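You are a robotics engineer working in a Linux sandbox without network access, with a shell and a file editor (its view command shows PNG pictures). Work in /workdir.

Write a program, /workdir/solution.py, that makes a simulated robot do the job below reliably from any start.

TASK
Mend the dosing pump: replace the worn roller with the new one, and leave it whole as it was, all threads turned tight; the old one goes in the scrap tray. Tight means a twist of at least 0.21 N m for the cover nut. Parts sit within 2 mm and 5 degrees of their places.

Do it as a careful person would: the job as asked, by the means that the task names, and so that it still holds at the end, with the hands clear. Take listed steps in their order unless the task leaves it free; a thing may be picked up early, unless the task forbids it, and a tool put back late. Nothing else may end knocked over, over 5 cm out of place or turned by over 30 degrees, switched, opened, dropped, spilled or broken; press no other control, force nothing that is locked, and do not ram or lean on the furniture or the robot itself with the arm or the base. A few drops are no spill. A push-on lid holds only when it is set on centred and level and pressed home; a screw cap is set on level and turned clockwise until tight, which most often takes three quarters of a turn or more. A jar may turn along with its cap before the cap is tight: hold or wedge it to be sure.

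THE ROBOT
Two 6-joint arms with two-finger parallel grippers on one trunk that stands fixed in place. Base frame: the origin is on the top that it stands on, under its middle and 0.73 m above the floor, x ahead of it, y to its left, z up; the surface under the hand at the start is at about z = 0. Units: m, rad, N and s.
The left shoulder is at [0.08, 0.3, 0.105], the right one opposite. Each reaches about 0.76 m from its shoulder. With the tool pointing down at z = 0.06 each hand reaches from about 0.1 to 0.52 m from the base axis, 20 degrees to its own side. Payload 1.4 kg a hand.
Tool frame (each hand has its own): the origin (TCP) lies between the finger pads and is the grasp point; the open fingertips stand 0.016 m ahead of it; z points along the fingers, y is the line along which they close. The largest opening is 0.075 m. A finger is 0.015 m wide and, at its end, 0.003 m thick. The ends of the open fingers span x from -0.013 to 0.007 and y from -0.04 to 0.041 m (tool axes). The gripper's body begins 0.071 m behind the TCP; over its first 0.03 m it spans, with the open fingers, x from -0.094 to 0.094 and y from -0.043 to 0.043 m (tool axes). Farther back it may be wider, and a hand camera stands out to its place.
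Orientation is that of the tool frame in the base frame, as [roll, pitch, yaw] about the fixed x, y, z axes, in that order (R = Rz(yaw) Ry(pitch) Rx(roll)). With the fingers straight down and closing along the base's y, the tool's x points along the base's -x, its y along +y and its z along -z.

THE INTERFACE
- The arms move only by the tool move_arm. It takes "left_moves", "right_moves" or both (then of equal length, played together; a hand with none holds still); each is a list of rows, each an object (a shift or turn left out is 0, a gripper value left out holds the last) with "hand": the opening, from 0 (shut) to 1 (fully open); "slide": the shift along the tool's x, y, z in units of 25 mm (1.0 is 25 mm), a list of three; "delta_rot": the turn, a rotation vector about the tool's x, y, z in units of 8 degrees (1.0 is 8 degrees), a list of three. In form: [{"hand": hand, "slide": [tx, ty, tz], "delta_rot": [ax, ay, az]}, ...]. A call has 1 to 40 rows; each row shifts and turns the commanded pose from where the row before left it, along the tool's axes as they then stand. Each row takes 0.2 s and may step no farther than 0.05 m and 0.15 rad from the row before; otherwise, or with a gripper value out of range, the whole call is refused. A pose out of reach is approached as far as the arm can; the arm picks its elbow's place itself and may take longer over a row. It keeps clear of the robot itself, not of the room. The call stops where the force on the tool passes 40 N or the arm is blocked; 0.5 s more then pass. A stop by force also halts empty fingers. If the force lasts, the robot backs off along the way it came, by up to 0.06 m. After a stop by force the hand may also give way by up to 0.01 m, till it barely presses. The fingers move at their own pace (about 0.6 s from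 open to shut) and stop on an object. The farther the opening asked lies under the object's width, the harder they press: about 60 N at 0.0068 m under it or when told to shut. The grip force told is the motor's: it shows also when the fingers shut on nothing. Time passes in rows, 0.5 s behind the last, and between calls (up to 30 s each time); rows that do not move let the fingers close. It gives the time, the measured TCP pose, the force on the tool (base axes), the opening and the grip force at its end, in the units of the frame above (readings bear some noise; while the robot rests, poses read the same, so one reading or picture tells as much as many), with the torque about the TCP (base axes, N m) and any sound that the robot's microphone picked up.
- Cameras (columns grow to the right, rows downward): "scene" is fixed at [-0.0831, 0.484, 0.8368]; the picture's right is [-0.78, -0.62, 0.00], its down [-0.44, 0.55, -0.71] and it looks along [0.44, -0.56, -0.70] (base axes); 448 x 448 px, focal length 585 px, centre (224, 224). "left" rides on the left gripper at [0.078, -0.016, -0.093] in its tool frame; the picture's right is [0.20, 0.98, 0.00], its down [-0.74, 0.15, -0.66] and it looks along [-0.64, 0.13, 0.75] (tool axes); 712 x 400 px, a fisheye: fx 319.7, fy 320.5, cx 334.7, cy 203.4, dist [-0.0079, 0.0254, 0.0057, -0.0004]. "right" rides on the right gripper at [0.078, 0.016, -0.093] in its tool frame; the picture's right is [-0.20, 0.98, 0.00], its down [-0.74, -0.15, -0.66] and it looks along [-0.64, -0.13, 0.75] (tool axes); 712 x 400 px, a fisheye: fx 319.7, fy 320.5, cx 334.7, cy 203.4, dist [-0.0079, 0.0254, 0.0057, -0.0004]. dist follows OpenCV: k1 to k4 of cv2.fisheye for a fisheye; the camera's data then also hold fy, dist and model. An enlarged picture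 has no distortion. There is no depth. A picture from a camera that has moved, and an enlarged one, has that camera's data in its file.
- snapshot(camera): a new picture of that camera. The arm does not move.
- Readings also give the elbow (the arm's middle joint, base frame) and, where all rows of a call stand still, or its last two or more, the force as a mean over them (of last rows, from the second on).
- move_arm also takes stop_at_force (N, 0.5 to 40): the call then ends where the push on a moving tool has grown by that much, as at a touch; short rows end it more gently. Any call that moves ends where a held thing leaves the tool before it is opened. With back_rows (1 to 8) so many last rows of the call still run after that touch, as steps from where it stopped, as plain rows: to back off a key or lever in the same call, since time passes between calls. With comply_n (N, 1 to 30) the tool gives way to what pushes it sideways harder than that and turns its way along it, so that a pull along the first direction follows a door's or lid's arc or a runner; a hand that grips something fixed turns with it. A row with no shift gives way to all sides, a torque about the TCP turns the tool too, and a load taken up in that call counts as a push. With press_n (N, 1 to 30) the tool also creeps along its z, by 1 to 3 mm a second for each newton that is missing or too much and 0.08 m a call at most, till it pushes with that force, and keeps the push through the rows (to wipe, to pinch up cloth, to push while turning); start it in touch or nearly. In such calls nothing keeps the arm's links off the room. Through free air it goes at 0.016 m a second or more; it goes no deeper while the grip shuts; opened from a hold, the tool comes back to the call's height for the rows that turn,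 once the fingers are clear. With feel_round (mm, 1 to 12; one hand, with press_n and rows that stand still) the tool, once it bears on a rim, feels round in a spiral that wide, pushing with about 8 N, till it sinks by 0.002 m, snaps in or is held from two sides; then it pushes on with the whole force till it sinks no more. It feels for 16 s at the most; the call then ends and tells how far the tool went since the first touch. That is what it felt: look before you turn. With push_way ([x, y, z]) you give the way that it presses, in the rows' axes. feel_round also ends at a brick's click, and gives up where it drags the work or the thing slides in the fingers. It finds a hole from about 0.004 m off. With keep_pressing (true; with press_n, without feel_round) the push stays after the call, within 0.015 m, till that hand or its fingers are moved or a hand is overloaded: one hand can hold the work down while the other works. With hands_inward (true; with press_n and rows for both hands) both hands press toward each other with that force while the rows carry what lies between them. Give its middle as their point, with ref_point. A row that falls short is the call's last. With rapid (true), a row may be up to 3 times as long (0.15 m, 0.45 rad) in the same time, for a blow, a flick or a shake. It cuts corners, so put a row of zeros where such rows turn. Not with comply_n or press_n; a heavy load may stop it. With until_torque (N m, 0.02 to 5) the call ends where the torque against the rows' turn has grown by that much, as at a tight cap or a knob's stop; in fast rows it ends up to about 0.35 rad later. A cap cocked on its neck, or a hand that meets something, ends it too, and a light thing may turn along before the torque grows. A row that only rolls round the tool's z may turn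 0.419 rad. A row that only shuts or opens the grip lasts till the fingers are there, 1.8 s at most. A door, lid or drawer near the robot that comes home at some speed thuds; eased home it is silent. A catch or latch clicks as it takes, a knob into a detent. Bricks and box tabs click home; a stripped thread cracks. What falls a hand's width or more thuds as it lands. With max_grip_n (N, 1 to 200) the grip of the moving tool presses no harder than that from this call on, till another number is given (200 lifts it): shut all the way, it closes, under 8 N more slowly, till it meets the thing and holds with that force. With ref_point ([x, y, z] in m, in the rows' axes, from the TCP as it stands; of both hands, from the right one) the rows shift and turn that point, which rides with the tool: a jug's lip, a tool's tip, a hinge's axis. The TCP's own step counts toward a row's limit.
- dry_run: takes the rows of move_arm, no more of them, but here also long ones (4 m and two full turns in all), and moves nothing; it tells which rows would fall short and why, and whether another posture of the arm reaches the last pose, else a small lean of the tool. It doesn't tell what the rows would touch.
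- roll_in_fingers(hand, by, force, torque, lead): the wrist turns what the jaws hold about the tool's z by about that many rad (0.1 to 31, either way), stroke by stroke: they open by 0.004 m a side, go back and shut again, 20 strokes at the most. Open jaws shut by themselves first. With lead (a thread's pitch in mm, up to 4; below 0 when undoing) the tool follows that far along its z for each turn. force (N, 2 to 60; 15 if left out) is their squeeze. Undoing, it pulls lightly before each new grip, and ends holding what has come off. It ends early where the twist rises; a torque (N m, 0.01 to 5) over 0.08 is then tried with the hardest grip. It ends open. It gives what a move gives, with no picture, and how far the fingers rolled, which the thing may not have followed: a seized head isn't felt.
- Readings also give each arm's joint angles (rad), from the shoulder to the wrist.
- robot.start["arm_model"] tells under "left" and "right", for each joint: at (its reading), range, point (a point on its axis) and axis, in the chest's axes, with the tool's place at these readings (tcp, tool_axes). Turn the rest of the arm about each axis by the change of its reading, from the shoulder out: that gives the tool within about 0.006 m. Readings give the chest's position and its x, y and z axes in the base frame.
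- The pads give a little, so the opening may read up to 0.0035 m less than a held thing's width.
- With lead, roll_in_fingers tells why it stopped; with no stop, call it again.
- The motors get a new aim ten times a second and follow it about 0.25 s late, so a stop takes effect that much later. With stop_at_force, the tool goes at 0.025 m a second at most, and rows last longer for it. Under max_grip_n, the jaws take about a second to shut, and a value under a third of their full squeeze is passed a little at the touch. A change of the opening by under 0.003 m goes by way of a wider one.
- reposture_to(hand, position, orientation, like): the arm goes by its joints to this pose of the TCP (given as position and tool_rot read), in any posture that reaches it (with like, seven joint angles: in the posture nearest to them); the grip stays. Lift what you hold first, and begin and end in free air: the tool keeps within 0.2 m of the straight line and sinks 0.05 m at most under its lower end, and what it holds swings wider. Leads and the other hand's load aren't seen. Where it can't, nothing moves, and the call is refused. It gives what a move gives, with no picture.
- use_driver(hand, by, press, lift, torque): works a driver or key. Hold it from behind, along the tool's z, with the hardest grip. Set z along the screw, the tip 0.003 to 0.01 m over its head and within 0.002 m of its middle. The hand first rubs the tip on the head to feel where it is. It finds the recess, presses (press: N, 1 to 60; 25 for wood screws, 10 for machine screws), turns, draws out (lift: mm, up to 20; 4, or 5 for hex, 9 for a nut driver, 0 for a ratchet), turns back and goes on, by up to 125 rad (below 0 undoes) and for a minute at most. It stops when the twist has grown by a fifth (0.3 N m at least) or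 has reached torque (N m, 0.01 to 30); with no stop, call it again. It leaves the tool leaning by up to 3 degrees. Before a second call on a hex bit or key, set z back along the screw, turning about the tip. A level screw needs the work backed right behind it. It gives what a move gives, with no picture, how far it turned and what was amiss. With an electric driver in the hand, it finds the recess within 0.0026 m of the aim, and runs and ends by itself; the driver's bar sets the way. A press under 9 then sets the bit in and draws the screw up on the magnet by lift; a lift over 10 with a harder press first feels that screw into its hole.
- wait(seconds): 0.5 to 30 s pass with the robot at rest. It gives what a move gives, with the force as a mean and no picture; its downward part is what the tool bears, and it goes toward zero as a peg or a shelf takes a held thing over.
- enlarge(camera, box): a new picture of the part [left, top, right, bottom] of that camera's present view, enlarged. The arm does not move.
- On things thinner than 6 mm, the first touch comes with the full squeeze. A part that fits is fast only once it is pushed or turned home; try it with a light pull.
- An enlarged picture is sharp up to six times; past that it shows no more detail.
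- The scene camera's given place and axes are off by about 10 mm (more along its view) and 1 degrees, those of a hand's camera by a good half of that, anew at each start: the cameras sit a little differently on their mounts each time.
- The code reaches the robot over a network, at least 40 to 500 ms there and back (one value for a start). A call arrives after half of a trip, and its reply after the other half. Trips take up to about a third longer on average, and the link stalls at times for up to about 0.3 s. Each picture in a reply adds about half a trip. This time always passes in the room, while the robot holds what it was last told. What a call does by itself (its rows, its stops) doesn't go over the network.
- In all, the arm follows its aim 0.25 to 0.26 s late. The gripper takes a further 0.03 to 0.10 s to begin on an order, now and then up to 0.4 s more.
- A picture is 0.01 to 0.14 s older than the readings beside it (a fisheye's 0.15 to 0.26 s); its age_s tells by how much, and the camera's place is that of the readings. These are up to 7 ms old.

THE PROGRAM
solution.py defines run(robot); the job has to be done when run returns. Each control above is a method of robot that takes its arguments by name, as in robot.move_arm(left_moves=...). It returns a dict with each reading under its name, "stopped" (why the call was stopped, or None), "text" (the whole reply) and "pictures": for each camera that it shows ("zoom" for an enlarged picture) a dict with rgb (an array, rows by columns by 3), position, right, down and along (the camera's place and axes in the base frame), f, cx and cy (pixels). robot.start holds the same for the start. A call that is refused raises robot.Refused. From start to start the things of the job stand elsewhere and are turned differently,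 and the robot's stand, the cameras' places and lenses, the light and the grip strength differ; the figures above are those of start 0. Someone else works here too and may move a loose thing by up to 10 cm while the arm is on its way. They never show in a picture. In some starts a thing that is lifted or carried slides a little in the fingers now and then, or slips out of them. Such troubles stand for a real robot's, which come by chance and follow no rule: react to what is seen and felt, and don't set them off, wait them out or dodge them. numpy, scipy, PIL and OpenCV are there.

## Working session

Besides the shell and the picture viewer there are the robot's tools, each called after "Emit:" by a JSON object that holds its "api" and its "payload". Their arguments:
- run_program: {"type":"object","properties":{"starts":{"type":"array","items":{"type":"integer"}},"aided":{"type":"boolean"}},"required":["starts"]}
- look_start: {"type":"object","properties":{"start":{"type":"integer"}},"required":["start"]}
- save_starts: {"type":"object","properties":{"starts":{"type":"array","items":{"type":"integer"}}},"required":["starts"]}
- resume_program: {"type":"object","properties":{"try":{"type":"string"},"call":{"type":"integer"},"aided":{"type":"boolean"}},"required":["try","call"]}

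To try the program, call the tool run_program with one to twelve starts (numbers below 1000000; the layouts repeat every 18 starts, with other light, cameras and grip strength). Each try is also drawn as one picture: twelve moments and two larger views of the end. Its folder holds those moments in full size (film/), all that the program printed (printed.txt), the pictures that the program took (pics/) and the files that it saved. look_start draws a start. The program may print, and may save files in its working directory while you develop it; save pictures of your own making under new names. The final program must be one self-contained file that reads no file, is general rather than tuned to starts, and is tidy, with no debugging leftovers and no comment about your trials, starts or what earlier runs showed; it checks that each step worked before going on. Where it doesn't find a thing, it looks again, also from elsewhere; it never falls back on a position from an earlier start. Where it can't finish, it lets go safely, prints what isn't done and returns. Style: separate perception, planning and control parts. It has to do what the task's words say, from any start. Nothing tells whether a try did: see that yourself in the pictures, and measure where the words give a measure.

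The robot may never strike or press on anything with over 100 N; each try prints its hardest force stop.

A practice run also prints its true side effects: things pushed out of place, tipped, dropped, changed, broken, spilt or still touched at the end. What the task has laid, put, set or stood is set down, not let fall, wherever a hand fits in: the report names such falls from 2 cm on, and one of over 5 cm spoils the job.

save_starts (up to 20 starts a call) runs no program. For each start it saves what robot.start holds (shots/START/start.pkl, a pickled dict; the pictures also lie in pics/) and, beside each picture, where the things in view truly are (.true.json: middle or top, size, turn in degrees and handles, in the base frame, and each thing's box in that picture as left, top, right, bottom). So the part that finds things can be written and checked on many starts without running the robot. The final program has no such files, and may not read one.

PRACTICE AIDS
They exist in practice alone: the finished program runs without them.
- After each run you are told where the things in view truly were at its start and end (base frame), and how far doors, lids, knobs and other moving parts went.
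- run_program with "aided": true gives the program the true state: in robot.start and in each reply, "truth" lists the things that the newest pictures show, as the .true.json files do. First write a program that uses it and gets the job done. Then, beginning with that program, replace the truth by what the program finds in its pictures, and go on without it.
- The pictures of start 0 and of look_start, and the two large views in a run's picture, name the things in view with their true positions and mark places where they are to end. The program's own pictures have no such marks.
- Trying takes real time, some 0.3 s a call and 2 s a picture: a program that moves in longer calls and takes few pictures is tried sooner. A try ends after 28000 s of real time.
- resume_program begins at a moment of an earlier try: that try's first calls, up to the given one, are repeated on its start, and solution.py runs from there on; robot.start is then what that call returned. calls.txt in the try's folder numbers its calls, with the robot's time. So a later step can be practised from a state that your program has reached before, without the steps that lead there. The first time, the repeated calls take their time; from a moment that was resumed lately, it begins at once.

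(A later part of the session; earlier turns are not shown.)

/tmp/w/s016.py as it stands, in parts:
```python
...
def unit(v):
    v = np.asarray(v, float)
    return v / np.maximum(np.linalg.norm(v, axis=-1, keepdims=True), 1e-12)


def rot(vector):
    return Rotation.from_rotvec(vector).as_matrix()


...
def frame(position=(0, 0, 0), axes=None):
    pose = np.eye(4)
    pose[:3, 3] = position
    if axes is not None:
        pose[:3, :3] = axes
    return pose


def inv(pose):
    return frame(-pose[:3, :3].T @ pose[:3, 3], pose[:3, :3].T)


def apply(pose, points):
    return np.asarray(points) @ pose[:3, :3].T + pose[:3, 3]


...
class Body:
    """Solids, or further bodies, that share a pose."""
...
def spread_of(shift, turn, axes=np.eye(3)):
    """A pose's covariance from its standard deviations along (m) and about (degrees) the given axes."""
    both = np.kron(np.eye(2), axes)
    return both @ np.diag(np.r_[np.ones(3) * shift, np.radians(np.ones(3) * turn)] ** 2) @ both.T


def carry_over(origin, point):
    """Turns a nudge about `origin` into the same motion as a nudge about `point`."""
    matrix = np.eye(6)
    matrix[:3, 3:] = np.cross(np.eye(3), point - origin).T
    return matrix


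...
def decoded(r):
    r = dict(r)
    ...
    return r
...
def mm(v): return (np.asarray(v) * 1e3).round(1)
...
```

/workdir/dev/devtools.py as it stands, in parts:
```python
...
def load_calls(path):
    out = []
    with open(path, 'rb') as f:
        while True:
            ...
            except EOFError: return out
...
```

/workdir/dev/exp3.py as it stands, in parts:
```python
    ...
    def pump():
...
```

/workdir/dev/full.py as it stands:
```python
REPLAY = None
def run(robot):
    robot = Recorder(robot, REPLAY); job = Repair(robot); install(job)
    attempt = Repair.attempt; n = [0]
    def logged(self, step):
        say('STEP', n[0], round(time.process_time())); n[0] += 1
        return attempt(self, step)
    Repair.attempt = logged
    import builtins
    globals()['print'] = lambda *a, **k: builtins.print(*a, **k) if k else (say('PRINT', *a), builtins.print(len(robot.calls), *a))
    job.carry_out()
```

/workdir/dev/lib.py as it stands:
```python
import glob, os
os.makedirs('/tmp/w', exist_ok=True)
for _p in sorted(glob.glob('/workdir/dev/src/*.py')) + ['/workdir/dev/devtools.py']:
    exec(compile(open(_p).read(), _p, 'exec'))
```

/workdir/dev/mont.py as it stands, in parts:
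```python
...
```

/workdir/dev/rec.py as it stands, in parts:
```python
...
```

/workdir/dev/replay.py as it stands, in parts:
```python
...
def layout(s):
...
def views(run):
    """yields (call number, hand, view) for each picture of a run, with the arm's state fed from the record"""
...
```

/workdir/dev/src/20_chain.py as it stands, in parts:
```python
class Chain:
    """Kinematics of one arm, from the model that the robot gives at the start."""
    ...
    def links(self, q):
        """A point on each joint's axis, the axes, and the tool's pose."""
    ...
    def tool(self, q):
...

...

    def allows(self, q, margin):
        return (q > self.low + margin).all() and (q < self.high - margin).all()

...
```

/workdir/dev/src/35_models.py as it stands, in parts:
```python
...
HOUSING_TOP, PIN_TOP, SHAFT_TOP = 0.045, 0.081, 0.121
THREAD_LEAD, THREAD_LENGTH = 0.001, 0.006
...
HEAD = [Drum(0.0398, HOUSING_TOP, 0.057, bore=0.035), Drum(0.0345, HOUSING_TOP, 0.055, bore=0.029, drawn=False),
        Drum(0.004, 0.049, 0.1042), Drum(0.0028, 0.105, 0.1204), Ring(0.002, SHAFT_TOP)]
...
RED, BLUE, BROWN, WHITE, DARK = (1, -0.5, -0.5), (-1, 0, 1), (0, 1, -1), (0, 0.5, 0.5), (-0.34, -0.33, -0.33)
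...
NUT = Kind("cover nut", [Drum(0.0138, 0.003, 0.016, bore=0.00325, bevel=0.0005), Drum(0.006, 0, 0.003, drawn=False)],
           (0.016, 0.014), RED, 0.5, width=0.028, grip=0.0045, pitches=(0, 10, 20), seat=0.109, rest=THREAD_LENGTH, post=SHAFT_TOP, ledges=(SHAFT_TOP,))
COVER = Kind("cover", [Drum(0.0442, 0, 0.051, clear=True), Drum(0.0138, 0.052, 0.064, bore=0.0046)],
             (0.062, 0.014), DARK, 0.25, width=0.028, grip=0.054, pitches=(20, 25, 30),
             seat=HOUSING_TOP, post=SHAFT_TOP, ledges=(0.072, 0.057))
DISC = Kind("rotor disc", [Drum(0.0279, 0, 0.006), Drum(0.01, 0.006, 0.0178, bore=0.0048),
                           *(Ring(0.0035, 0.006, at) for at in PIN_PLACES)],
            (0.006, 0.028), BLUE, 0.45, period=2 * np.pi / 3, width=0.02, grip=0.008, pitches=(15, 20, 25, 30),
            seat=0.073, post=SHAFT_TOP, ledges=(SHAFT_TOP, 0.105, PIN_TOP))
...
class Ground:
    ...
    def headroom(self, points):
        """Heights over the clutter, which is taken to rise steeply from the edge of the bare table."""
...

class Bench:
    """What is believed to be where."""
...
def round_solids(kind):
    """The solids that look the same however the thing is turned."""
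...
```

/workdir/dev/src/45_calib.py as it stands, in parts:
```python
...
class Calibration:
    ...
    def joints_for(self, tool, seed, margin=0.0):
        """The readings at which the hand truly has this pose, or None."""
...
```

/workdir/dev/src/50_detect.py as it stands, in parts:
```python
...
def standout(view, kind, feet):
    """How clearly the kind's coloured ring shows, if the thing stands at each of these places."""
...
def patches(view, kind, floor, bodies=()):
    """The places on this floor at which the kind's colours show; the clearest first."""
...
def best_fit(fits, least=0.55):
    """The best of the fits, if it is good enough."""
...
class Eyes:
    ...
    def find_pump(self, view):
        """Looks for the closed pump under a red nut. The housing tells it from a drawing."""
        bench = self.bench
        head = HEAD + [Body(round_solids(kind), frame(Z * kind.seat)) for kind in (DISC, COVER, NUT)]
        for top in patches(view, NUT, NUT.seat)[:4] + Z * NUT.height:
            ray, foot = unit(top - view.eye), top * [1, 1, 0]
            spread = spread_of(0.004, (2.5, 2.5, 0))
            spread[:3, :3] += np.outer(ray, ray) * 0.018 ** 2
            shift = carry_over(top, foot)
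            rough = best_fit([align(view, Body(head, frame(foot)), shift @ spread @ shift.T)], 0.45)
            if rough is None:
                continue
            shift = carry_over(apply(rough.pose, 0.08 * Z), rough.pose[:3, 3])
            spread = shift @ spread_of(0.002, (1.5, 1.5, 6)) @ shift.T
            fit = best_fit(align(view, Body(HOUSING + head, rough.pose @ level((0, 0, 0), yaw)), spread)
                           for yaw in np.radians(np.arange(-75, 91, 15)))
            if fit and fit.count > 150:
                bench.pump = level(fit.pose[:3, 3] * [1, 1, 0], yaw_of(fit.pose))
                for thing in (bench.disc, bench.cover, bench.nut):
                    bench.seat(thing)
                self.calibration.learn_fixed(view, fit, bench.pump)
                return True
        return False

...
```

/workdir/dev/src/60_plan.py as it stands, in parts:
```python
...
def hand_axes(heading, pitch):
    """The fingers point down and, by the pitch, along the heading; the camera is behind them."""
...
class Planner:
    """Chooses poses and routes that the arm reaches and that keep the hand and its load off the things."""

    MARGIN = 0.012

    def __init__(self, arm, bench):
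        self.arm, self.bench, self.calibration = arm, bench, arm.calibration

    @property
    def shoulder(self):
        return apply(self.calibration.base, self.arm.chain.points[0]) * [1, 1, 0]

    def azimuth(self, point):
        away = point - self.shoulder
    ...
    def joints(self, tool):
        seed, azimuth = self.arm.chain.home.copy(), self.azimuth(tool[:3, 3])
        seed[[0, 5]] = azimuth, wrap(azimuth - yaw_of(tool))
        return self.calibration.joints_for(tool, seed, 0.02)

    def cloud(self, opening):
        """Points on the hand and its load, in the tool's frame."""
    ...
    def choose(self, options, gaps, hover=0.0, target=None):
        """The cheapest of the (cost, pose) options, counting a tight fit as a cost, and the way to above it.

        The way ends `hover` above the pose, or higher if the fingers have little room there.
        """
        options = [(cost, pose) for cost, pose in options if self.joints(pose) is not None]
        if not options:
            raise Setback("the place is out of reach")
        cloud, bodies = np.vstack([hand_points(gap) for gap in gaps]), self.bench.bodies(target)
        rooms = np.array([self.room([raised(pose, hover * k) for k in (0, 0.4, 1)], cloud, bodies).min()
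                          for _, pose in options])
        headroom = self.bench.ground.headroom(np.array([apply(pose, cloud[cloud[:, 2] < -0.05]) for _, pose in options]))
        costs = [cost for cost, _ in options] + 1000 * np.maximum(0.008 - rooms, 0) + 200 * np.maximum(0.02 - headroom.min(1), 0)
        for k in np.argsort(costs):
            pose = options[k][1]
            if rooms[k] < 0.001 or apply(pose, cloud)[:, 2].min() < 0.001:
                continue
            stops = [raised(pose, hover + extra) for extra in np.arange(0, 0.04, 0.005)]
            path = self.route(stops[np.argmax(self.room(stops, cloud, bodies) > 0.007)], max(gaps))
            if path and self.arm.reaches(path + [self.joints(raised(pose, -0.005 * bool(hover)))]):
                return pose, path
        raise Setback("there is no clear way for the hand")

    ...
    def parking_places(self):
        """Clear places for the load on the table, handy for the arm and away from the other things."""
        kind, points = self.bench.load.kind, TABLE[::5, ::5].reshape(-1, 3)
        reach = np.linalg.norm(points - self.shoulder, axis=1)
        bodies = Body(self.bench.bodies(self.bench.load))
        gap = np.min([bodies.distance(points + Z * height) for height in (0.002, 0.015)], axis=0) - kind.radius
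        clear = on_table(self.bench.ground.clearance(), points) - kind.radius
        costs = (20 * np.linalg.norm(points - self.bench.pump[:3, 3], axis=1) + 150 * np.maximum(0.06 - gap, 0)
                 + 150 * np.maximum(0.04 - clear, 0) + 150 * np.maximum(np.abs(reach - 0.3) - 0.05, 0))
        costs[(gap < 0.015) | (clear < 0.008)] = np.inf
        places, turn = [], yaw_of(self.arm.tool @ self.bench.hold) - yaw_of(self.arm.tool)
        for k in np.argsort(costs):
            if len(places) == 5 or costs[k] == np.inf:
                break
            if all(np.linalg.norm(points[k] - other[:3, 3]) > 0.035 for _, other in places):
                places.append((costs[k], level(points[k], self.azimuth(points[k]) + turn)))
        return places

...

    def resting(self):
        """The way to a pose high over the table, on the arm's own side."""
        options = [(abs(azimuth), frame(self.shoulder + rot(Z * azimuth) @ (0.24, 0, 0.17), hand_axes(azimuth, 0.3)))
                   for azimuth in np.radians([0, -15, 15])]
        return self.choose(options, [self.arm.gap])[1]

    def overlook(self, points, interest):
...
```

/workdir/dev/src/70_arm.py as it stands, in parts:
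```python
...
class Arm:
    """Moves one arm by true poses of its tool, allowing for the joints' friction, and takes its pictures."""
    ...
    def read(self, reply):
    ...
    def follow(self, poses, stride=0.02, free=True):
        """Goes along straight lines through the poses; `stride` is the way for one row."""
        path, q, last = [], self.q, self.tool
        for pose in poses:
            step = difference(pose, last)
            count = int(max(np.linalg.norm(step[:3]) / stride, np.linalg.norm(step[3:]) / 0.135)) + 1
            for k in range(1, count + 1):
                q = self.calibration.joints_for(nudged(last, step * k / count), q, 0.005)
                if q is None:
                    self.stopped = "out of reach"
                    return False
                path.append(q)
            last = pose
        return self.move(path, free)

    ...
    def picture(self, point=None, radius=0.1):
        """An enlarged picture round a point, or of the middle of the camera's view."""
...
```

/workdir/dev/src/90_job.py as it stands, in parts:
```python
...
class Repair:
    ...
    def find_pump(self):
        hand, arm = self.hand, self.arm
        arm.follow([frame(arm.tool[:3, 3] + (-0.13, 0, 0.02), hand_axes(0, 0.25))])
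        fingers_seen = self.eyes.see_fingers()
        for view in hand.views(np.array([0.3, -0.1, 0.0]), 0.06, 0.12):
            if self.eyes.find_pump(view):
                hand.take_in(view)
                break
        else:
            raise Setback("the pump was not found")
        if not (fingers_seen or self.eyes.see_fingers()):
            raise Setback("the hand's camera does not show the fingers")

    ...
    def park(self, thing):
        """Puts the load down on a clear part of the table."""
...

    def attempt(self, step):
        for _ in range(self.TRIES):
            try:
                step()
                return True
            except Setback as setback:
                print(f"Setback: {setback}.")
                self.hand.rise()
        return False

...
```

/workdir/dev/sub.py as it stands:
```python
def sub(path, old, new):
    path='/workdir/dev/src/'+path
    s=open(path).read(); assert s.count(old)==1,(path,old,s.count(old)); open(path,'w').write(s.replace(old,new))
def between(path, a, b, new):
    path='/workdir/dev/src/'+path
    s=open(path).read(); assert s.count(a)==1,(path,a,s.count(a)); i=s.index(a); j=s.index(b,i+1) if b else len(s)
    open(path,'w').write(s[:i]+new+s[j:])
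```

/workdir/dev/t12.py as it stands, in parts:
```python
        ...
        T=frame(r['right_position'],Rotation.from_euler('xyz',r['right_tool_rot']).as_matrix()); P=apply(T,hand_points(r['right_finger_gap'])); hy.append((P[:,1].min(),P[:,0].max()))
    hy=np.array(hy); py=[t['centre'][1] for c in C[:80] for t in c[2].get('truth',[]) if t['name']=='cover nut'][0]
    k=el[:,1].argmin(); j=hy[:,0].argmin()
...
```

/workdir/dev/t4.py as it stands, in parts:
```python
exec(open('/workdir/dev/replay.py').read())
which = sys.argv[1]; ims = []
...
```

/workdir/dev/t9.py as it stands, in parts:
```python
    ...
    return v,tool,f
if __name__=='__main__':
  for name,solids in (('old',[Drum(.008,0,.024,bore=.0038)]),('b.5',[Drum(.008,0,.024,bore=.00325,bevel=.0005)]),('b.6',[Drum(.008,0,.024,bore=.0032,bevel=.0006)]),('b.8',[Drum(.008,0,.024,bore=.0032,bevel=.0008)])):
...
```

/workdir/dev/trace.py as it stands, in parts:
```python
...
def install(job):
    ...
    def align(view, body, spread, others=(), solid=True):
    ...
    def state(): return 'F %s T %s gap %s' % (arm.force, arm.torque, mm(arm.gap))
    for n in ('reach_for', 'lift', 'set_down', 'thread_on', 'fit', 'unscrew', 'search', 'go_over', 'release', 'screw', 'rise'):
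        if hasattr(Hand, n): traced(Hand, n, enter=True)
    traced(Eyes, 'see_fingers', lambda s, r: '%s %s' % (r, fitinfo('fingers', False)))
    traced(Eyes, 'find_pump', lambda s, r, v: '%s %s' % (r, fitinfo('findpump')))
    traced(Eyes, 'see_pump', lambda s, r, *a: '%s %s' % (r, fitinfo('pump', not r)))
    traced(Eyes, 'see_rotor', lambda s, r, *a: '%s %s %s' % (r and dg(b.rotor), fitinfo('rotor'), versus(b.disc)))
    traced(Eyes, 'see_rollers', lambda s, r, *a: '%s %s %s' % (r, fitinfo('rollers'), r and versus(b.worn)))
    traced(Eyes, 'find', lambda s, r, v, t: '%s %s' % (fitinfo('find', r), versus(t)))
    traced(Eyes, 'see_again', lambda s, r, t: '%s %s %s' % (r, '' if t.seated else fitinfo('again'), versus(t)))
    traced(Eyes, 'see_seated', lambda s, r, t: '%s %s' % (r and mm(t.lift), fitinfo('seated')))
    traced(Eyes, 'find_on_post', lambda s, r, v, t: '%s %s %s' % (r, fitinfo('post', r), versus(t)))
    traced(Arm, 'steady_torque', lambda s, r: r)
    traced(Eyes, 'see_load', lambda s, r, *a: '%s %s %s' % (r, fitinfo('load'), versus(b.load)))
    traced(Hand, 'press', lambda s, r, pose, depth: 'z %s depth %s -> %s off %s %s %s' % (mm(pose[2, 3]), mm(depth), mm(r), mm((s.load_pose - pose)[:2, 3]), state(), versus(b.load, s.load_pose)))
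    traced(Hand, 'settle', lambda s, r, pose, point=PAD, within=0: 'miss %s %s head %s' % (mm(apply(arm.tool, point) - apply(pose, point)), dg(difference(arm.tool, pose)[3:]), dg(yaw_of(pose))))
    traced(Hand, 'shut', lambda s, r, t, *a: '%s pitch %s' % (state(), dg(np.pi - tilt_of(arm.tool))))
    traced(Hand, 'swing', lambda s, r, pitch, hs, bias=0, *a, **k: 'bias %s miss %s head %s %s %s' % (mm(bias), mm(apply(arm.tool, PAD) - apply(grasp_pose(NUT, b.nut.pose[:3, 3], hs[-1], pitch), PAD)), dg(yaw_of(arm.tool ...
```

View /workdir/dev/a.png

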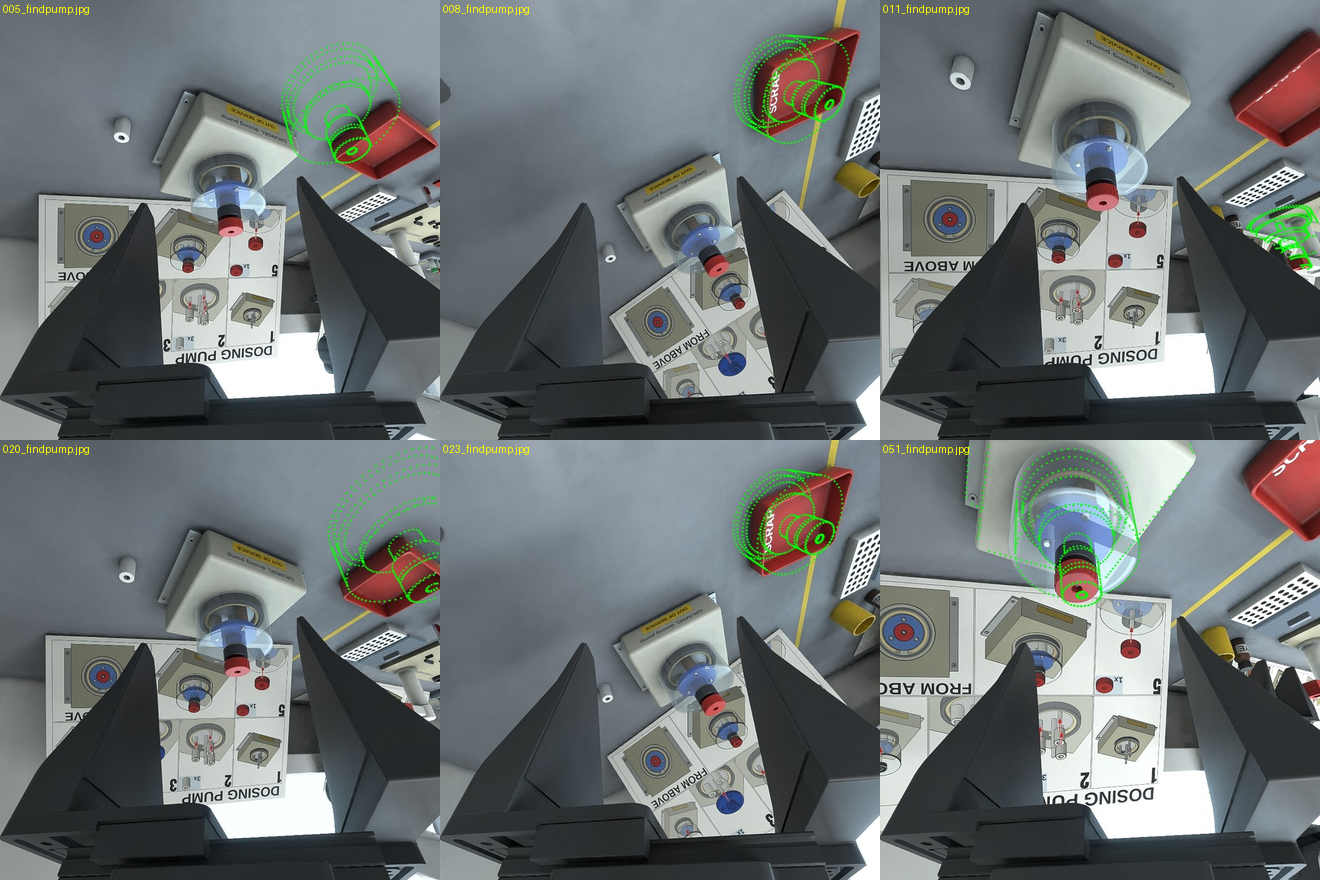

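```bash
cd /workdir/dev; cat > t17.py <<'E'
exec(open('/workdir/dev/replay.py').read())
from multiprocessing import Pool
def job(run):
    s=int(run.split('start')[1]); T=layout(s); P=np.array(T['cover nut']['centre'])*[1,1,0]
    out=[]
    for k,(n,h,kw) in enumerate(views(run)):
        if k==0: continue
        if n>(52 if s==31 else 16): break
        v=h.arm.picture()
        if kw['box'][2]-kw['box'][0]<390: continue
        c=patches(v,replace(NUT,contrast=0.1),NUT.seat)
        r=standout(v,NUT,c)
        h.bench=h.eyes.bench=Bench(); st=h.arm.calibration.state.copy(),h.arm.calibration.spread.copy()
        d=np.linalg.norm((c-P)[:,:2],axis=1)
        out.append((n,[(int(i),round(float(r[i]),2),int(d[i]*1e3)) for i in np.where(d<.06)[0][:2]],len(c),int((r>.3).sum())))
    return run,out
if __name__=='__main__':
    runs=sorted(os.path.basename(p) for p in glob.glob('/workdir/runs/02[01]_*'))
    with Pool(4) as p:
        for run,out in p.imap(job,runs): print(run[4:],out[:(20 if '31' in run else 2)])
E
nproc; python3 t17.py
```

```text
2
start14 [(5, [(0, 1.08, 13)], 9, 6), (7, [(2, 1.01, 15)], 8, 3)]
start16 [(5, [(0, 0.87, 22)], 7, 4), (7, [(3, 0.89, 17)], 9, 5)]
start18 [(5, [(1, 0.89, 26), (6, 0.12, 48)], 7, 4), (7, [(2, 0.8, 20), (5, 0.19, 55)], 6, 4)]
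start21 [(5, [(0, 1.2, 37), (4, 0.36, 59)], 11, 6), (7, [(0, 1.18, 29), (5, 0.15, 10)], 8, 3)]
start22 [(5, [(1, 0.83, 6)], 9, 4), (8, [(0, 0.8, 2)], 5, 2)]
start24 [(5, [(4, 0.6, 25)], 7, 5), (8, [(0, 0.99, 17), (4, 0.12, 46)], 6, 3)]
start25 [(5, [(4, 0.67, 19)], 7, 6), (8, [(3, 0.7, 13)], 6, 4)]
start26 [(5, [(4, 0.66, 40)], 6, 5), (8, [(3, 0.69, 26)], 8, 5)]
start27 [(5, [(1, 0.95, 12)], 6, 3), (7, [(3, 0.96, 13), (7, 0.1, 54)], 9, 5)]
start29 [(5, [(0, 0.91, 17)], 6, 3), (7, [(1, 1.02, 21)], 7, 5)]
start30 [(5, [(0, 1.02, 6)], 11, 6), (7, [(0, 1.08, 5)], 9, 4)]multiprocessing.pool.RemoteTraceback: 
"""
Traceback (most recent call last):
  File "/workdir/dev/t17.py", line 12, in job
    r=standout(v,NUT,c)
  File "/workdir/dev/src/50_detect.py", line 20, in standout
    inner, outer = (np.sort([view.tone(middle + spoke, kind.tint) for spoke in circle(share * kind.patch[1], 12)], axis=0)
    ^^^^^^^^^^^^
  File "/workdir/dev/src/50_detect.py", line 20, in <genexpr>
    inner, outer = (np.sort([view.tone(middle + spoke, kind.tint) for spoke in circle(share * kind.patch[1], 12)], axis=0)
                             ~~~~~~~~~^^^^^^^^^^^^^^^^^^^^^^^^^^^
  File "/workdir/dev/src/40_vision.py", line 53, in tone
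    return np.log(self.sample(self.project(points)) + 6) @ np.array(tint, np.float32)
                  ~~~~~~~~~~~^^^^^^^^^^^^^^^^^^^^^^
  File "/workdir/dev/src/40_vision.py", line 47, in sample
    grid = pixels.reshape(len(pixels), -1, 2)
ValueError: cannot reshape array of size 0 into shape (0,newaxis,2)
"""

The above exception was the direct cause of the following exception:

Traceback (most recent call last):
  File "/workdir/dev/t17.py", line 20, in <module>
    for run,out in p.imap(job,runs): print(run[4:],out[:(20 if '31' in run else 2)])
                   ~~~~~~^^^^^^^^^^
ValueError: cannot reshape array of size 0 into shape (0,newaxis,2)
```

```bash
cd /workdir/dev; sed -i 's/r=standout(v,NUT,c)/r=standout(v,NUT,c) if len(c) else np.zeros(0)/; s/02\[01\]_\*/021_*/; s/Pool(4)/Pool(2)/' t17.py; python3 t17.py
```

```text
start30 [(5, [(0, 1.02, 6)], 11, 6), (7, [(0, 1.08, 5)], 9, 4)]
start31 [(5, [], 11, 6), (8, [(4, 0.84, 45)], 8, 6), (11, [(4, 0.77, 42)], 8, 5), (14, [], 3, 0), (20, [], 10, 6), (23, [(4, 0.88, 45)], 8, 6), (26, [], 13, 7), (29, [], 4, 3), (32, [], 10, 8), (35, [(0, 0.84, 39)], 3, 1), (38, [], 0, 0), (41, [], 11, 7), (45, [], 10, 6), (48, [(3, 0.9, 45)], 7, 6), (51, [(2, 0.76, 28)], 8, 3)]
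start32 [(5, [(0, 1.11, 21), (8, 0.11, 46)], 9, 5), (7, [(2, 0.78, 21)], 6, 5)]
start33 [(5, [(0, 1.1, 9)], 4, 3), (7, [(2, 0.88, 10)], 6, 4)]
start34 [(5, [(0, 0.92, 26)], 5, 4), (7, [(3, 0.58, 21)], 9, 4)]
start35 [(5, [(2, 0.78, 22)], 6, 3), (7, [(3, 0.81, 16)], 8, 4)]
start36 [(5, [(1, 0.76, 34)], 8, 3), (7, [(2, 0.74, 25)], 4, 3)]
start37 [(5, [(1, 0.8, 44)], 4, 3), (8, [(0, 0.98, 42), (8, 0.11, 48)], 9, 6)]
start38 [(5, [(4, 0.63, 25)], 11, 5), (8, [(4, 0.71, 14)], 10, 6)]
start39 [(5, [(0, 1.07, 36), (6, 0.11, 16)], 7, 4), (7, [(0, 1.15, 30)], 4, 2)]
start40 [(5, [(1, 0.68, 8)], 9, 5), (7, [(0, 0.85, 9)], 9, 3)]
start41 [(5, [(1, 0.9, 22), (6, 0.11, 35)], 7, 4), (7, [(3, 0.92, 18), (9, 0.12, 46)], 10, 5)]
```

```bash
cd /workdir/dev; cat > /tmp/e.py <<'E'
from sub import *
sub('50_detect.py','patches(view, NUT, NUT.seat)[:4]','patches(view, NUT, NUT.seat)[:10]')
sub('35_models.py','''(0.016, 0.014), RED, 0.5, width=0.028, grip=0.0045, pitches=(0, 10, 20), seat=0.109, rest=THREAD_LENGTH, post=SHAFT_TOP, ledges=(SHAFT_TOP,))''','''(0.016, 0.014), RED, 0.35, width=0.028, grip=0.0045, pitches=(10, 20, 15),
           seat=0.109, rest=THREAD_LENGTH, post=SHAFT_TOP, ledges=(SHAFT_TOP,))''')
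E
PYTHONPATH=. python3 /tmp/e.py
cat > t17.py <<'E'
exec(open('/workdir/dev/replay.py').read())
from multiprocessing import Pool
def job(run):
    s=int(run.split('start')[1]); T=layout(s); P=np.array(T['cover nut']['centre'])*[1,1,0]
    out=[]
    for k,(n,h,kw) in enumerate(views(run)):
        if k==0: continue
        if n>(52 if s==31 else 9): break
        v=h.arm.picture()
        if kw['box'][2]-kw['box'][0]<390: continue
        h.bench=h.eyes.bench=Bench(); st=h.arm.calibration.state.copy(),h.arm.calibration.spread.copy()
        t=time.time(); ok=h.eyes.find_pump(v)
        h.arm.calibration.state,h.arm.calibration.spread=st
        out.append((n,int(np.linalg.norm(h.bench.pump[:3,3]-P)*1e3) if ok else None,round(time.time()-t)))
    return run,out
if __name__=='__main__':
    runs=sorted(os.path.basename(p) for p in glob.glob('/workdir/runs/02[01]_*'))
    with Pool(2) as p:
        for run,out in p.imap(job,runs): print(run[4:],out)
E
python3 t17.py
```

```text
start14 [(5, 11, 4), (7, None, 1), (9, 16, 3)]
start16 [(5, 4, 3), (7, 4, 4), (9, 10, 3)]
start18 [(5, None, 1), (7, 6, 4), (9, None, 1)]
start21 [(5, 15, 3), (7, 14, 3), (9, None, 1)]
start22 [(5, 8, 4), (8, 8, 4)]
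start24 [(5, 11, 4), (8, None, 1)]
start25 [(5, 10, 5), (8, 11, 4)]
start26 [(5, 3, 4), (8, 7, 4)]
start27 [(5, 20, 4), (7, 19, 4), (9, None, 1)]
start29 [(5, 20, 3), (7, 21, 4), (9, 22, 3)]
start30 [(5, 8, 4), (7, 8, 4), (9, None, 0)]
start31 [(5, None, 1), (8, 24, 4), (11, 28, 4), (14, None, 0), (20, None, 1), (23, 24, 4), (26, None, 2), (29, None, 1), (32, None, 2), (35, 21, 3), (38, None, 0), (41, None, 2), (45, 27, 4), (48, 25, 4), (51, None, 1)]
start32 [(5, None, 1), (7, None, 1), (9, 20, 3)]
start33 [(5, 25, 4), (7, None, 1), (9, None, 1)]
start34 [(5, 7, 3), (7, None, 1), (9, 12, 3)]
start35 [(5, 13, 4), (7, None, 1), (9, 12, 3)]
start36 [(5, 7, 3), (7, None, 1), (9, None, 1)]
start37 [(5, 12, 4), (8, 14, 3)]
start38 [(5, 2, 4), (8, 2, 4)]
start39 [(5, 32, 3), (7, 31, 4), (9, None, 1)]
start40 [(5, None, 1), (7, 7, 4), (9, 5, 4)]
start41 [(5, 7, 4), (7, None, 1), (9, 2, 3)]
```

```bash
cd /workdir/dev; cat > t18.py <<'E'
exec(open('/workdir/dev/replay.py').read())
from multiprocessing import Pool
def job(run):
    s=int(run.split('start')[1]); T=layout(s); P=np.array(T['cover nut']['centre'])*[1,1,0]
    out=[]
    for k,(n,h,kw) in enumerate(views(run)):
        if k==0: continue
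        if n>(52 if s==31 else 9): break
        view=h.arm.picture()
        if kw['box'][2]-kw['box'][0]<390: continue
        c=patches(view,NUT,NUT.seat)
        if not len(c): continue
        d=np.linalg.norm((c-P)[:,:2],axis=1)
        if d.min()>.08: out.append((n,'nocand',int(d.min()*1e3))); continue
        top=c[d.argmin()]+Z*NUT.height
        head = HEAD + [Body(round_solids(kind), frame(Z * kind.seat)) for kind in (DISC, COVER, NUT)]
        R=[]
        for sh,tl,ry in ((.004,2.5,.018),(.004,4,.018),(.006,3.5,.025)):
            ray, foot = unit(top - view.eye), top * [1, 1, 0]
            spread = spread_of(sh, (tl, tl, 0))
            spread[:3, :3] += np.outer(ray, ray) * ry ** 2
            shift = carry_over(top, foot)
            f=align(view, Body(head, frame(foot)), shift @ spread @ shift.T)
            R.append(f and round(float(f.score),2))
        out.append((n,int(d.min()*1e3),R))
    return run,out
if __name__=='__main__':
    runs=sorted(os.path.basename(p) for p in glob.glob('/workdir/runs/02[01]_*') if p[-2:] in '14 18 21 24 31 32 33 34 35 36 40 41'.split())
    with Pool(2) as p:
        for run,out in p.imap(job,runs): print(run[4:],out)
E
python3 t18.py
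```

```text
start14 [(5, 13, [0.79, 0.8, 0.79]), (7, 15, [0.36, 0.76, 0.76]), (9, 26, [0.71, 0.71, 0.71])]
start18 [(5, 26, [0.33, 0.78, 0.77]), (7, 20, [0.74, 0.74, 0.75]), (9, 7, [0.28, 0.3, 0.29])]
start21 [(5, 37, [0.77, 0.78, 0.78]), (7, 29, [0.75, 0.76, 0.76]), (9, 20, [0.22, 0.75, 0.22])]
start24 [(5, 25, [0.75, 0.76, 0.75]), (8, 17, [0.39, 0.39, 0.39])]
start31 [(5, 61, [0.34, 0.83, 0.34]), (8, 45, [0.81, 0.81, 0.81]), (11, 42, [0.8, 0.8, 0.8]), (20, 60, [0.33, 0.84, 0.83]), (23, 45, [0.81, 0.32, 0.31]), (26, 'nocand', 144), (29, 61, [0.33, 0.33, 0.33]), (32, 'nocand', 109), (35, 39, [0.78, 0.77, 0.77]), (41, 'nocand', 111), (45, 61, [0.81, 0.82, 0.82]), (48, 45, [0.8, 0.32, 0.81]), (51, 28, [0.3, 0.78, 0.28])]
start32 [(5, 21, [0.39, 0.82, 0.81]), (7, 21, [0.3, 0.77, 0.77]), (9, 30, [0.73, 0.29, 0.28])]
start33 [(5, 9, [0.76, 0.75, 0.76]), (7, 10, [0.33, 0.32, 0.75]), (9, 29, [0.26, 0.26, 0.26])]
start34 [(5, 26, [0.82, 0.82, 0.82]), (7, 21, [0.31, 0.76, 0.76]), (9, 11, [0.74, 0.35, 0.74])]
start35 [(5, 22, [0.78, 0.77, 0.78]), (7, 16, [0.33, 0.33, 0.33]), (9, 5, [0.71, 0.7, 0.71])]
start36 [(5, 34, [0.82, 0.82, 0.82]), (7, 25, [0.29, 0.28, 0.28]), (9, 10, [0.28, 0.28, 0.26])]
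start40 [(5, 8, [0.37, 0.79, 0.37]), (7, 9, [0.78, 0.77, 0.77]), (9, 14, [0.75, 0.75, 0.75])]
start41 [(5, 22, [0.76, 0.76, 0.77]), (7, 18, [0.31, 0.31, 0.32]), (9, 9, [0.66, 0.67, 0.67])]
```

```bash
cd /workdir/dev; cat > /tmp/e.py <<'E'
from sub import *
sub('50_detect.py','''            spread = spread_of(0.004, (2.5, 2.5, 0))
            spread[:3, :3] += np.outer(ray, ray) * 0.018 ** 2
            shift = carry_over(top, foot)
            rough = best_fit([align(view, Body(head, frame(foot)), shift @ spread @ shift.T)], 0.45)
''','''            depth, shift = np.r_[0.02 * ray, 0, 0, 0], carry_over(top, foot)
            spreads = [shift @ (spread_of(0.004, (tilt, tilt, 0)) + np.outer(depth, depth)) @ shift.T for tilt in (2.5, 3.3, 4, 5)]
            rough = best_fit([align(view, Body(head, frame(foot)), spread) for spread in spreads], 0.5)
''')
sub('90_job.py','''        arm.follow([frame(arm.tool[:3, 3] + (-0.13, 0, 0.02), hand_axes(0, 0.25))])
''','''        arm.follow([self.planner.standby(0.0)])
''')
sub('60_plan.py','''    def resting(self):
        """The way to a pose high over the table, on the arm's own side."""
        options = [(abs(azimuth), frame(self.shoulder + rot(Z * azimuth) @ (0.24, 0, 0.17), hand_axes(azimuth, 0.3)))
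                   for azimuth in np.radians([0, -15, 15])]
        return self.choose(options, [self.arm.gap])[1]
''','''    def standby(self, azimuth):
        """A pose high over the table, near the shoulder."""
        return frame(self.shoulder + rot(Z * azimuth) @ (0.21, 0, 0.16), hand_axes(azimuth, 0.28))

    def resting(self):
        return self.choose([(azimuth, self.standby(azimuth)) for azimuth in (0.0, 0.2, 0.4)], [self.arm.gap])[1]
''')
E
PYTHONPATH=. python3 /tmp/e.py; python3 t17.py; cat t12.py; python3 rec.py 021_start31 14 17
```

```text
start14 [(5, 11, 4), (7, 9, 6), (9, 16, 4)]
start16 [(5, 4, 4), (7, 4, 8), (9, 10, 4)]
start18 [(5, 5, 5), (7, 6, 6), (9, None, 4)]
start21 [(5, 15, 4), (7, 14, 4), (9, 33, 5)]
start22 [(5, 8, 5), (8, 8, 4)]
start24 [(5, 11, 8), (8, None, 3)]
start25 [(5, 10, 9), (8, 11, 7)]
start26 [(5, 3, 9), (8, 7, 8)]
start27 [(5, 20, 5), (7, 19, 7), (9, 25, 5)]
start29 [(5, 20, 4), (7, 21, 6), (9, 22, 5)]
start30 [(5, 8, 5), (7, 8, 5), (9, None, 2)]
start31 [(5, None, 6), (8, 24, 9), (11, 28, 9), (14, None, 0), (20, 27, 9), (23, 24, 9), (26, None, 7), (29, None, 2), (32, None, 7), (35, 21, 4), (38, None, 0), (41, None, 6), (45, 27, 9), (48, 25, 8), (51, 29, 6)]
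start32 [(5, 16, 4), (7, 14, 7), (9, 20, 4)]
start33 [(5, 25, 4), (7, 26, 7), (9, 26, 4)]
start34 [(5, 7, 4), (7, 8, 7), (9, 12, 5)]
start35 [(5, 13, 7), (7, 15, 7), (9, 12, 5)]
start36 [(5, 7, 6), (7, 7, 6), (9, None, 4)]
start37 [(5, 12, 5), (8, 14, 4)]
start38 [(5, 2, 8), (8, 2, 9)]
start39 [(5, 32, 4), (7, 31, 5), (9, None, 2)]
start40 [(5, 7, 5), (7, 7, 4), (9, 5, 4)]
start41 [(5, 7, 5), (7, None, 5), (9, 2, 4)]
exec(open('/workdir/dev/lib.py').read())
import sys
for run in sorted(glob.glob('/workdir/runs/019_*')+glob.glob('/workdir/runs/02*_*')):
    C=load_calls(run+'/calls.pkl'); M=[(i,r) for i,(n,k,r) in enumerate(C) if n=='move_arm']
    el=np.array([r['right_elbow'] for i,r in M]); J=np.array([r['right_joint angles'] for i,r in M])
    hy=[]
    for i,r in M:
        T=frame(r['right_position'],Rotation.from_euler('xyz',r['right_tool_rot']).as_matrix()); P=apply(T,hand_points(r['right_finger_gap'])); hy.append((P[:,1].min(),P[:,0].max()))
    hy=np.array(hy); py=[t['centre'][1] for c in C[:80] for t in c[2].get('truth',[]) if t['name']=='cover nut'][0]
    k=el[:,1].argmin(); j=hy[:,0].argmin()
    print(run[-11:],'pump y %.2f'%py,'elbow min y %.3f x %.3f at %d'%(el[k,1],el[k,0],M[k][0]),'J2 min %.2f'%J[:,1].min(),'hand min y %.3f (rel %.3f) at %d'%(hy[j,0],hy[j,0]-py,M[j][0]),'max x %.3f'%hy[:,1].max())
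14 enlarge {'camera': 'right', 'box': [135, 0, 535, 400]} None None None F None None None 
15 dry_run {'right_moves': 13} None None None F None None None ['every row is in reach']
16 move_arm {'right_moves': 13} 23.4 [0.2157, -0.1814, 0.1839] [-2.852, 0.112, -1.234] F [-0.1, 1.0, 0.5] [-0.06, 0.02, -0.02] 0.0749 ['the right forearm leant on something, up to 13 N', 'stops so far: 1', 'stopped in row 10 (right hand): the arm was blocked; the commanded pose is now the measured one']
17 enlarge {'camera': 'right', 'box': [194, 64, 478, 348]} None None None F None None None 
```

```bash
cd /workdir/dev; python3 t12.py | cut -c1-130
```

```text
/019_start1 pump y -0.06 elbow min y -0.347 x 0.003 at 4 J2 min -0.36 hand min y -0.454 (rel -0.394) at 257 max x 0.513
019_start10 pump y -0.11 elbow min y -0.355 x -0.005 at 6 J2 min -0.41 hand min y -0.462 (rel -0.352) at 224 max x 0.446
019_start12 pump y -0.06 elbow min y -0.349 x 0.004 at 591 J2 min -0.37 hand min y -0.430 (rel -0.370) at 120 max x 0.495
/019_start2 pump y -0.11 elbow min y -0.354 x -0.003 at 6 J2 min -0.44 hand min y -0.478 (rel -0.368) at 221 max x 0.437
020_start14 pump y -0.06 elbow min y -0.348 x 0.003 at 4 J2 min -0.37 hand min y -0.423 (rel -0.363) at 224 max x 0.489
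020_start16 pump y -0.06 elbow min y -0.347 x 0.003 at 4 J2 min -0.36 hand min y -0.409 (rel -0.349) at 264 max x 0.474
020_start18 pump y -0.06 elbow min y -0.347 x 0.003 at 4 J2 min -0.37 hand min y -0.449 (rel -0.389) at 260 max x 0.476
020_start21 pump y -0.11 elbow min y -0.375 x 0.002 at 15 J2 min -0.45 hand min y -0.490 (rel -0.380) at 235 max x 0.486
020_start22 pump y -0.11 elbow min y -0.375 x 0.006 at 246 J2 min -0.46 hand min y -0.501 (rel -0.391) at 235 max x 0.420
020_start24 pump y -0.16 elbow min y -0.372 x 0.001 at 10 J2 min -0.46 hand min y -0.498 (rel -0.338) at 148 max x 0.497
020_start25 pump y -0.11 elbow min y -0.359 x -0.011 at 9 J2 min -0.44 hand min y -0.392 (rel -0.282) at 228 max x 0.412
020_start26 pump y -0.06 elbow min y -0.373 x -0.001 at 10 J2 min -0.45 hand min y -0.426 (rel -0.366) at 317 max x 0.462
020_start27 pump y -0.06 elbow min y -0.346 x 0.004 at 4 J2 min -0.36 hand min y -0.391 (rel -0.331) at 479 max x 0.488
020_start29 pump y -0.06 elbow min y -0.347 x 0.018 at 6 J2 min -0.36 hand min y -0.459 (rel -0.399) at 197 max x 0.469
021_start30 pump y -0.06 elbow min y -0.347 x 0.004 at 4 J2 min -0.36 hand min y -0.432 (rel -0.372) at 114 max x 0.496
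021_start31 pump y -0.06 elbow min y -0.394 x 0.041 at 31 J2 min -0.47 hand min y -0.444 (rel -0.384) at 13 max x 0.458
021_start32 pump y -0.06 elbow min y -0.347 x 0.003 at 4 J2 min -0.36 hand min y -0.421 (rel -0.361) at 246 max x 0.491
021_start33 pump y -0.06 elbow min y -0.348 x 0.004 at 4 J2 min -0.36 hand min y -0.460 (rel -0.400) at 152 max x 0.503
021_start34 pump y -0.06 elbow min y -0.346 x 0.004 at 4 J2 min -0.36 hand min y -0.464 (rel -0.404) at 169 max x 0.487
021_start35 pump y -0.06 elbow min y -0.373 x -0.002 at 15 J2 min -0.46 hand min y -0.393 (rel -0.333) at 567 max x 0.506
021_start36 pump y -0.06 elbow min y -0.347 x 0.004 at 4 J2 min -0.36 hand min y -0.400 (rel -0.340) at 292 max x 0.490
021_start37 pump y -0.06 elbow min y -0.374 x -0.001 at 7 J2 min -0.45 hand min y -0.397 (rel -0.337) at 361 max x 0.511
021_start38 pump y -0.11 elbow min y -0.374 x -0.000 at 10 J2 min -0.45 hand min y -0.472 (rel -0.362) at 124 max x 0.440
021_start39 pump y -0.11 elbow min y -0.376 x -0.001 at 15 J2 min -0.46 hand min y -0.480 (rel -0.370) at 224 max x 0.484
021_start40 pump y -0.11 elbow min y -0.355 x -0.008 at 6 J2 min -0.42 hand min y -0.469 (rel -0.359) at 234 max x 0.429
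021_start41 pump y -0.06 elbow min y -0.347 x 0.004 at 4 J2 min -0.36 hand min y -0.447 (rel -0.387) at 261 max x 0.462
```

```bash
cd /workdir/dev; ls ../runs/021_start31 ../runs/021_start31/film ../shots/13/pics; python3 mont.py 3 448 ../shots/13/pics/000_scene.png ../shots/4/pics/000_scene.png ../shots/0/pics/000_scene.png
```

```text
../runs/021_start31:
calls.pkl
calls.txt
film
film.png
log.txt
ov
pics
printed.txt
solution.py

../runs/021_start31/film:
00_0s.png
01_23s.png
02_58s.png
03_94s.png
04_126s.png
05_158s.png
06_216s.png
07_278s.png
08_346s.png
09_437s.png
10_576s.png
11_687s.png

../shots/13/pics:
000_left.json
000_left.png
000_left.true.json
000_right.json
000_right.png
000_right.true.json
000_scene.json
000_scene.png
000_scene.true.json
```

View /workdir/dev/a.png

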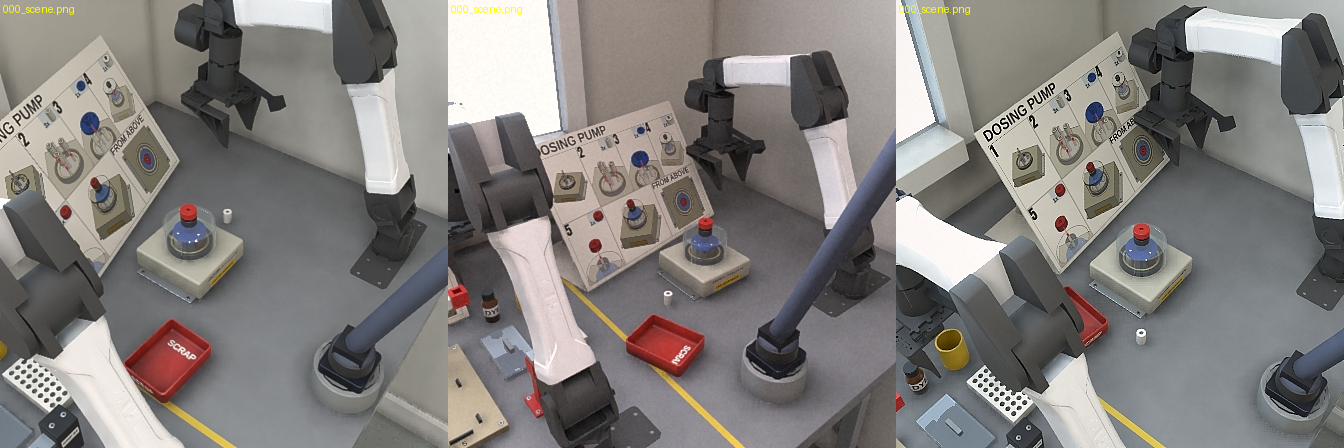

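```bash
cd /workdir/dev; python3 rec.py 021_start35 281 287 | cut -c1-330; grep -n "left the tool\|slipped" ../runs/020_start26/log.txt | cut -c1-150; cat ../runs/021_start35/printed.txt; sed -n 281,288p ../runs/021_start35/calls.txt | cut -c1-200
```

```text
281 move_arm {'right_moves': 2} 484.6 [0.3293, -0.25, 0.0708] [-3.108, 0.345, -2.899] F [1.7, -0.6, 0.9] [0.05, 0.06, 0.03] 0.027 []
282 move_arm {'right_moves': 6} 486.5 [0.3287, -0.2495, 0.0958] [-3.105, 0.342, -2.895] F [0.3, -1.9, -2.8] [0.02, -0.11, 0.02] 0.027 []
283 enlarge {'camera': 'right', 'box': [179, 0, 453, 274]} None None None F None None None 
284 dry_run {'right_moves': 20} None None None F None None None ['every row is in reach']
285 move_arm {'right_moves': 20} 489.4 [0.3291, -0.2479, 0.2106] [-3.107, 0.358, -2.889] F [1.8, 0.2, 2.6] [0.02, 0.04, 0.0] 0.0 ['stopped in row 8 (right hand): the held thing left the tool; the commanded pose is now the measured one']
286 move_arm {'right_moves': 2} 490.5 [0.3284, -0.2482, 0.21] [-3.105, 0.354, -2.889] F [0.9, 0.8, 1.4] [0.02, 0.03, -0.01] 0.0 []
287 move_arm {'right_moves': 2} 491.7 [0.3284, -0.2483, 0.2099] [-3.105, 0.354, -2.89] F [0.8, 0.3, 1.4] [-0.01, 0.01, -0.03] 0.038 []
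164: 183     reply: stopped in row 11 (right hand): the held thing left the tool; the commanded pose is now the measured one ['stopped in row 11 (righ
165: 183  ! the cover slipped out of the fingers
166: 183 PRINT Setback: the cover slipped out of the fingers.
185: 195  ! the cover slipped out of the fingers
186: 195 PRINT Setback: the cover slipped out of the fingers.
287 Setback: the cover slipped out of the fingers.
565 The cover nut is down and held a twist of 0.50 N m.
567 The pump is mended.
281 484.6 s move_arm
282 486.5 s move_arm
283 486.6 s enlarge
284 487.3 s dry_run
285 489.4 s move_arm
286 490.5 s move_arm
287 491.7 s move_arm
288 492.1 s dry_run
```

```bash
cd /workdir/dev; cat > /tmp/e.py <<'E'
from sub import *
sub('60_plan.py','(0.21, 0, 0.16), hand_axes(azimuth, 0.28))','(0.21, 0, 0.17), hand_axes(azimuth, 0.3))')
sub('60_plan.py','''    MARGIN = 0.012
''','''    MARGIN = 0.012
    ELBOW_ROOM, HAND_ROOM = 0.055, 0.1  # outside the shoulder, where the camera does not look
''')
sub('60_plan.py','''        return self.calibration.joints_for(tool, seed, 0.02)
''','''        q = self.calibration.joints_for(tool, seed, 0.02)
        return None if q is None or self.arm.chain.outward(self.arm.chain.links(q)[0][2]) > self.ELBOW_ROOM else q
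''')
sub('20_chain.py','''    def allows(self''','''    def outward(self, points):
        """How far the points lie outside the shoulder."""
        return (points[..., 1] - self.points[0, 1]) * np.sign(self.points[0, 1])

    def allows(self''')
sub('60_plan.py','''        headroom = self.bench.ground.headroom(np.array([apply(pose, cloud[cloud[:, 2] < -0.05]) for _, pose in options]))
        costs = [cost for cost, _ in options] + 1000 * np.maximum(0.008 - rooms, 0) + 200 * np.maximum(0.02 - headroom.min(1), 0)
''','''        palms = np.array([apply(pose, cloud[cloud[:, 2] < -0.05]) for _, pose in options])
        outward = self.arm.chain.outward(apply(inv(self.calibration.base), palms)).max(1)
        costs = ([cost for cost, _ in options] + 1000 * np.maximum(0.008 - rooms, 0)
                 + 200 * np.maximum(0.02 - self.bench.ground.headroom(palms).min(1), 0)
                 + 200 * np.maximum(outward - self.HAND_ROOM, 0))
''')
sub('60_plan.py''','''150 * np.maximum(np.abs(reach - 0.3) - 0.05, 0))
''','''150 * np.maximum(np.abs(reach - 0.3) - 0.05, 0)
                 + 150 * np.maximum(self.arm.chain.outward(points) + 0.02, 0))
''')
sub('90_job.py','''    def attempt(self, step):
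        for _ in range(self.TRIES):
            try:
                step()
''','''    def attempt(self, step):
        for tries in range(self.TRIES):
            try:
                if tries > 1 and self.bench.load:
                    self.park(self.bench.load)
                step()
''')
E
PYTHONPATH=. python3 /tmp/e.py; python3 - <<'E'
exec(open('/workdir/dev/lib.py').read())
C=load_calls('/workdir/runs/021_start31/calls.pkl'); ch=Chain(C[0][2],'right')
for i in (4,16,31,60):
    r=C[i][2]
    if 'right_elbow' in r: print(r['right_elbow'], ch.links(np.array(r['right_joint angles'])[Chain.USED])[0][2], ch.points[0])
E
sed -i "s/traced(Eyes, 'see_again', lambda s, r, t: '%s %s %s' % (r, /traced(Eyes, 'see_again', lambda s, r, t: '%s tone %s %s %s' % (r, r and not t.seated and standout(LASTFIT[0], t.kind, t.pose[None, :3, 3])[0].round(2), /" trace.py; python3 build.py devtools.py trace.py full.py
```

```text
[0.0032, -0.349, 0.3511] [ 0.003  -0.3486  0.3512] [ 0.06   -0.2999  0.064 ]
[-0.002, -0.377, 0.3411] [-0.0018 -0.3773  0.3405] [ 0.06   -0.2999  0.064 ]
[0.041, -0.3939, 0.342] [ 0.0413 -0.3943  0.3419] [ 0.06   -0.2999  0.064 ]
```

```bash
cd /workdir/dev; cat > /tmp/e.py <<'E'
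from sub import *
sub('60_plan.py','''        return None if q is None or self.arm.chain.outward(self.arm.chain.links(q)[0][2]) > self.ELBOW_ROOM else q
''','''        if q is None:
            return None
        shoulder, _, elbow, *_ = self.arm.chain.links(q)[0]
        return q if max(self.arm.chain.outward(elbow), shoulder[0] - elbow[0]) < self.ELBOW_ROOM else None
''')
sub('60_plan.py','ELBOW_ROOM, HAND_ROOM = 0.055, 0.1  # outside the shoulder, where the camera does not look','ELBOW_ROOM, HAND_ROOM = 0.058, 0.1  # beside and behind the shoulder, where the camera does not look')
E
PYTHONPATH=. python3 /tmp/e.py; python3 - <<'E'
exec(open('/workdir/dev/lib.py').read())
C=load_calls('/workdir/runs/021_start31/calls.pkl')
class R: start=decoded(C[0][2])
a=Arm(R,'right'); p=Planner(a,Bench())
for reach in (.2,.21,.23,.25,.27):
  for z,pit in ((.17,.3),(.185,.314)):
    out=[]
    for az in (-10,0,15,40,65):
        az=np.radians(az); T=frame(p.shoulder+rot(Z*az)@(reach,0,z),hand_axes(az,pit))
        s=a.chain.home.copy(); s[0]=az; q=a.calibration.joints_for(T,s)
        out.append((mm(a.chain.links(q)[0][2][:2]-a.chain.points[0][:2]).astype(int).tolist(),p.joints(T) is not None))
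    print(reach,z,out)
E
```

```text
0.2 0.17 [([-72, 12], False), ([-73, 0], False), ([-71, -19], False), ([-56, -47], True), ([-31, -66], False)]
0.2 0.185 [([-71, 12], False), ([-72, 0], False), ([-70, -18], False), ([-55, -46], True), ([-30, -66], False)]
0.21 0.17 [([-63, 11], False), ([-64, 0], False), ([-62, -16], False), ([-49, -41], True), ([-27, -58], False)]
0.21 0.185 [([-62, 11], False), ([-63, 0], False), ([-61, -16], False), ([-48, -41], True), ([-27, -57], True)]
0.23 0.17 [([-44, 7], True), ([-45, 0], True), ([-44, -11], True), ([-34, -29], True), ([-19, -41], True)]
0.23 0.185 [([-44, 7], True), ([-45, 0], True), ([-43, -11], True), ([-34, -29], True), ([-19, -41], True)]
0.25 0.17 [([-26, 4], True), ([-26, 0], True), ([-25, -6], True), ([-20, -17], True), ([-11, -24], True)]
0.25 0.185 [([-26, 4], True), ([-26, 0], True), ([-25, -6], True), ([-20, -17], True), ([-11, -24], True)]
0.27 0.17 [([-7, 1], True), ([-7, 0], True), ([-6, -1], True), ([-5, -4], True), ([-3, -6], True)]
0.27 0.185 [([-7, 1], True), ([-7, 0], True), ([-7, -1], True), ([-5, -4], True), ([-3, -6], True)]
```

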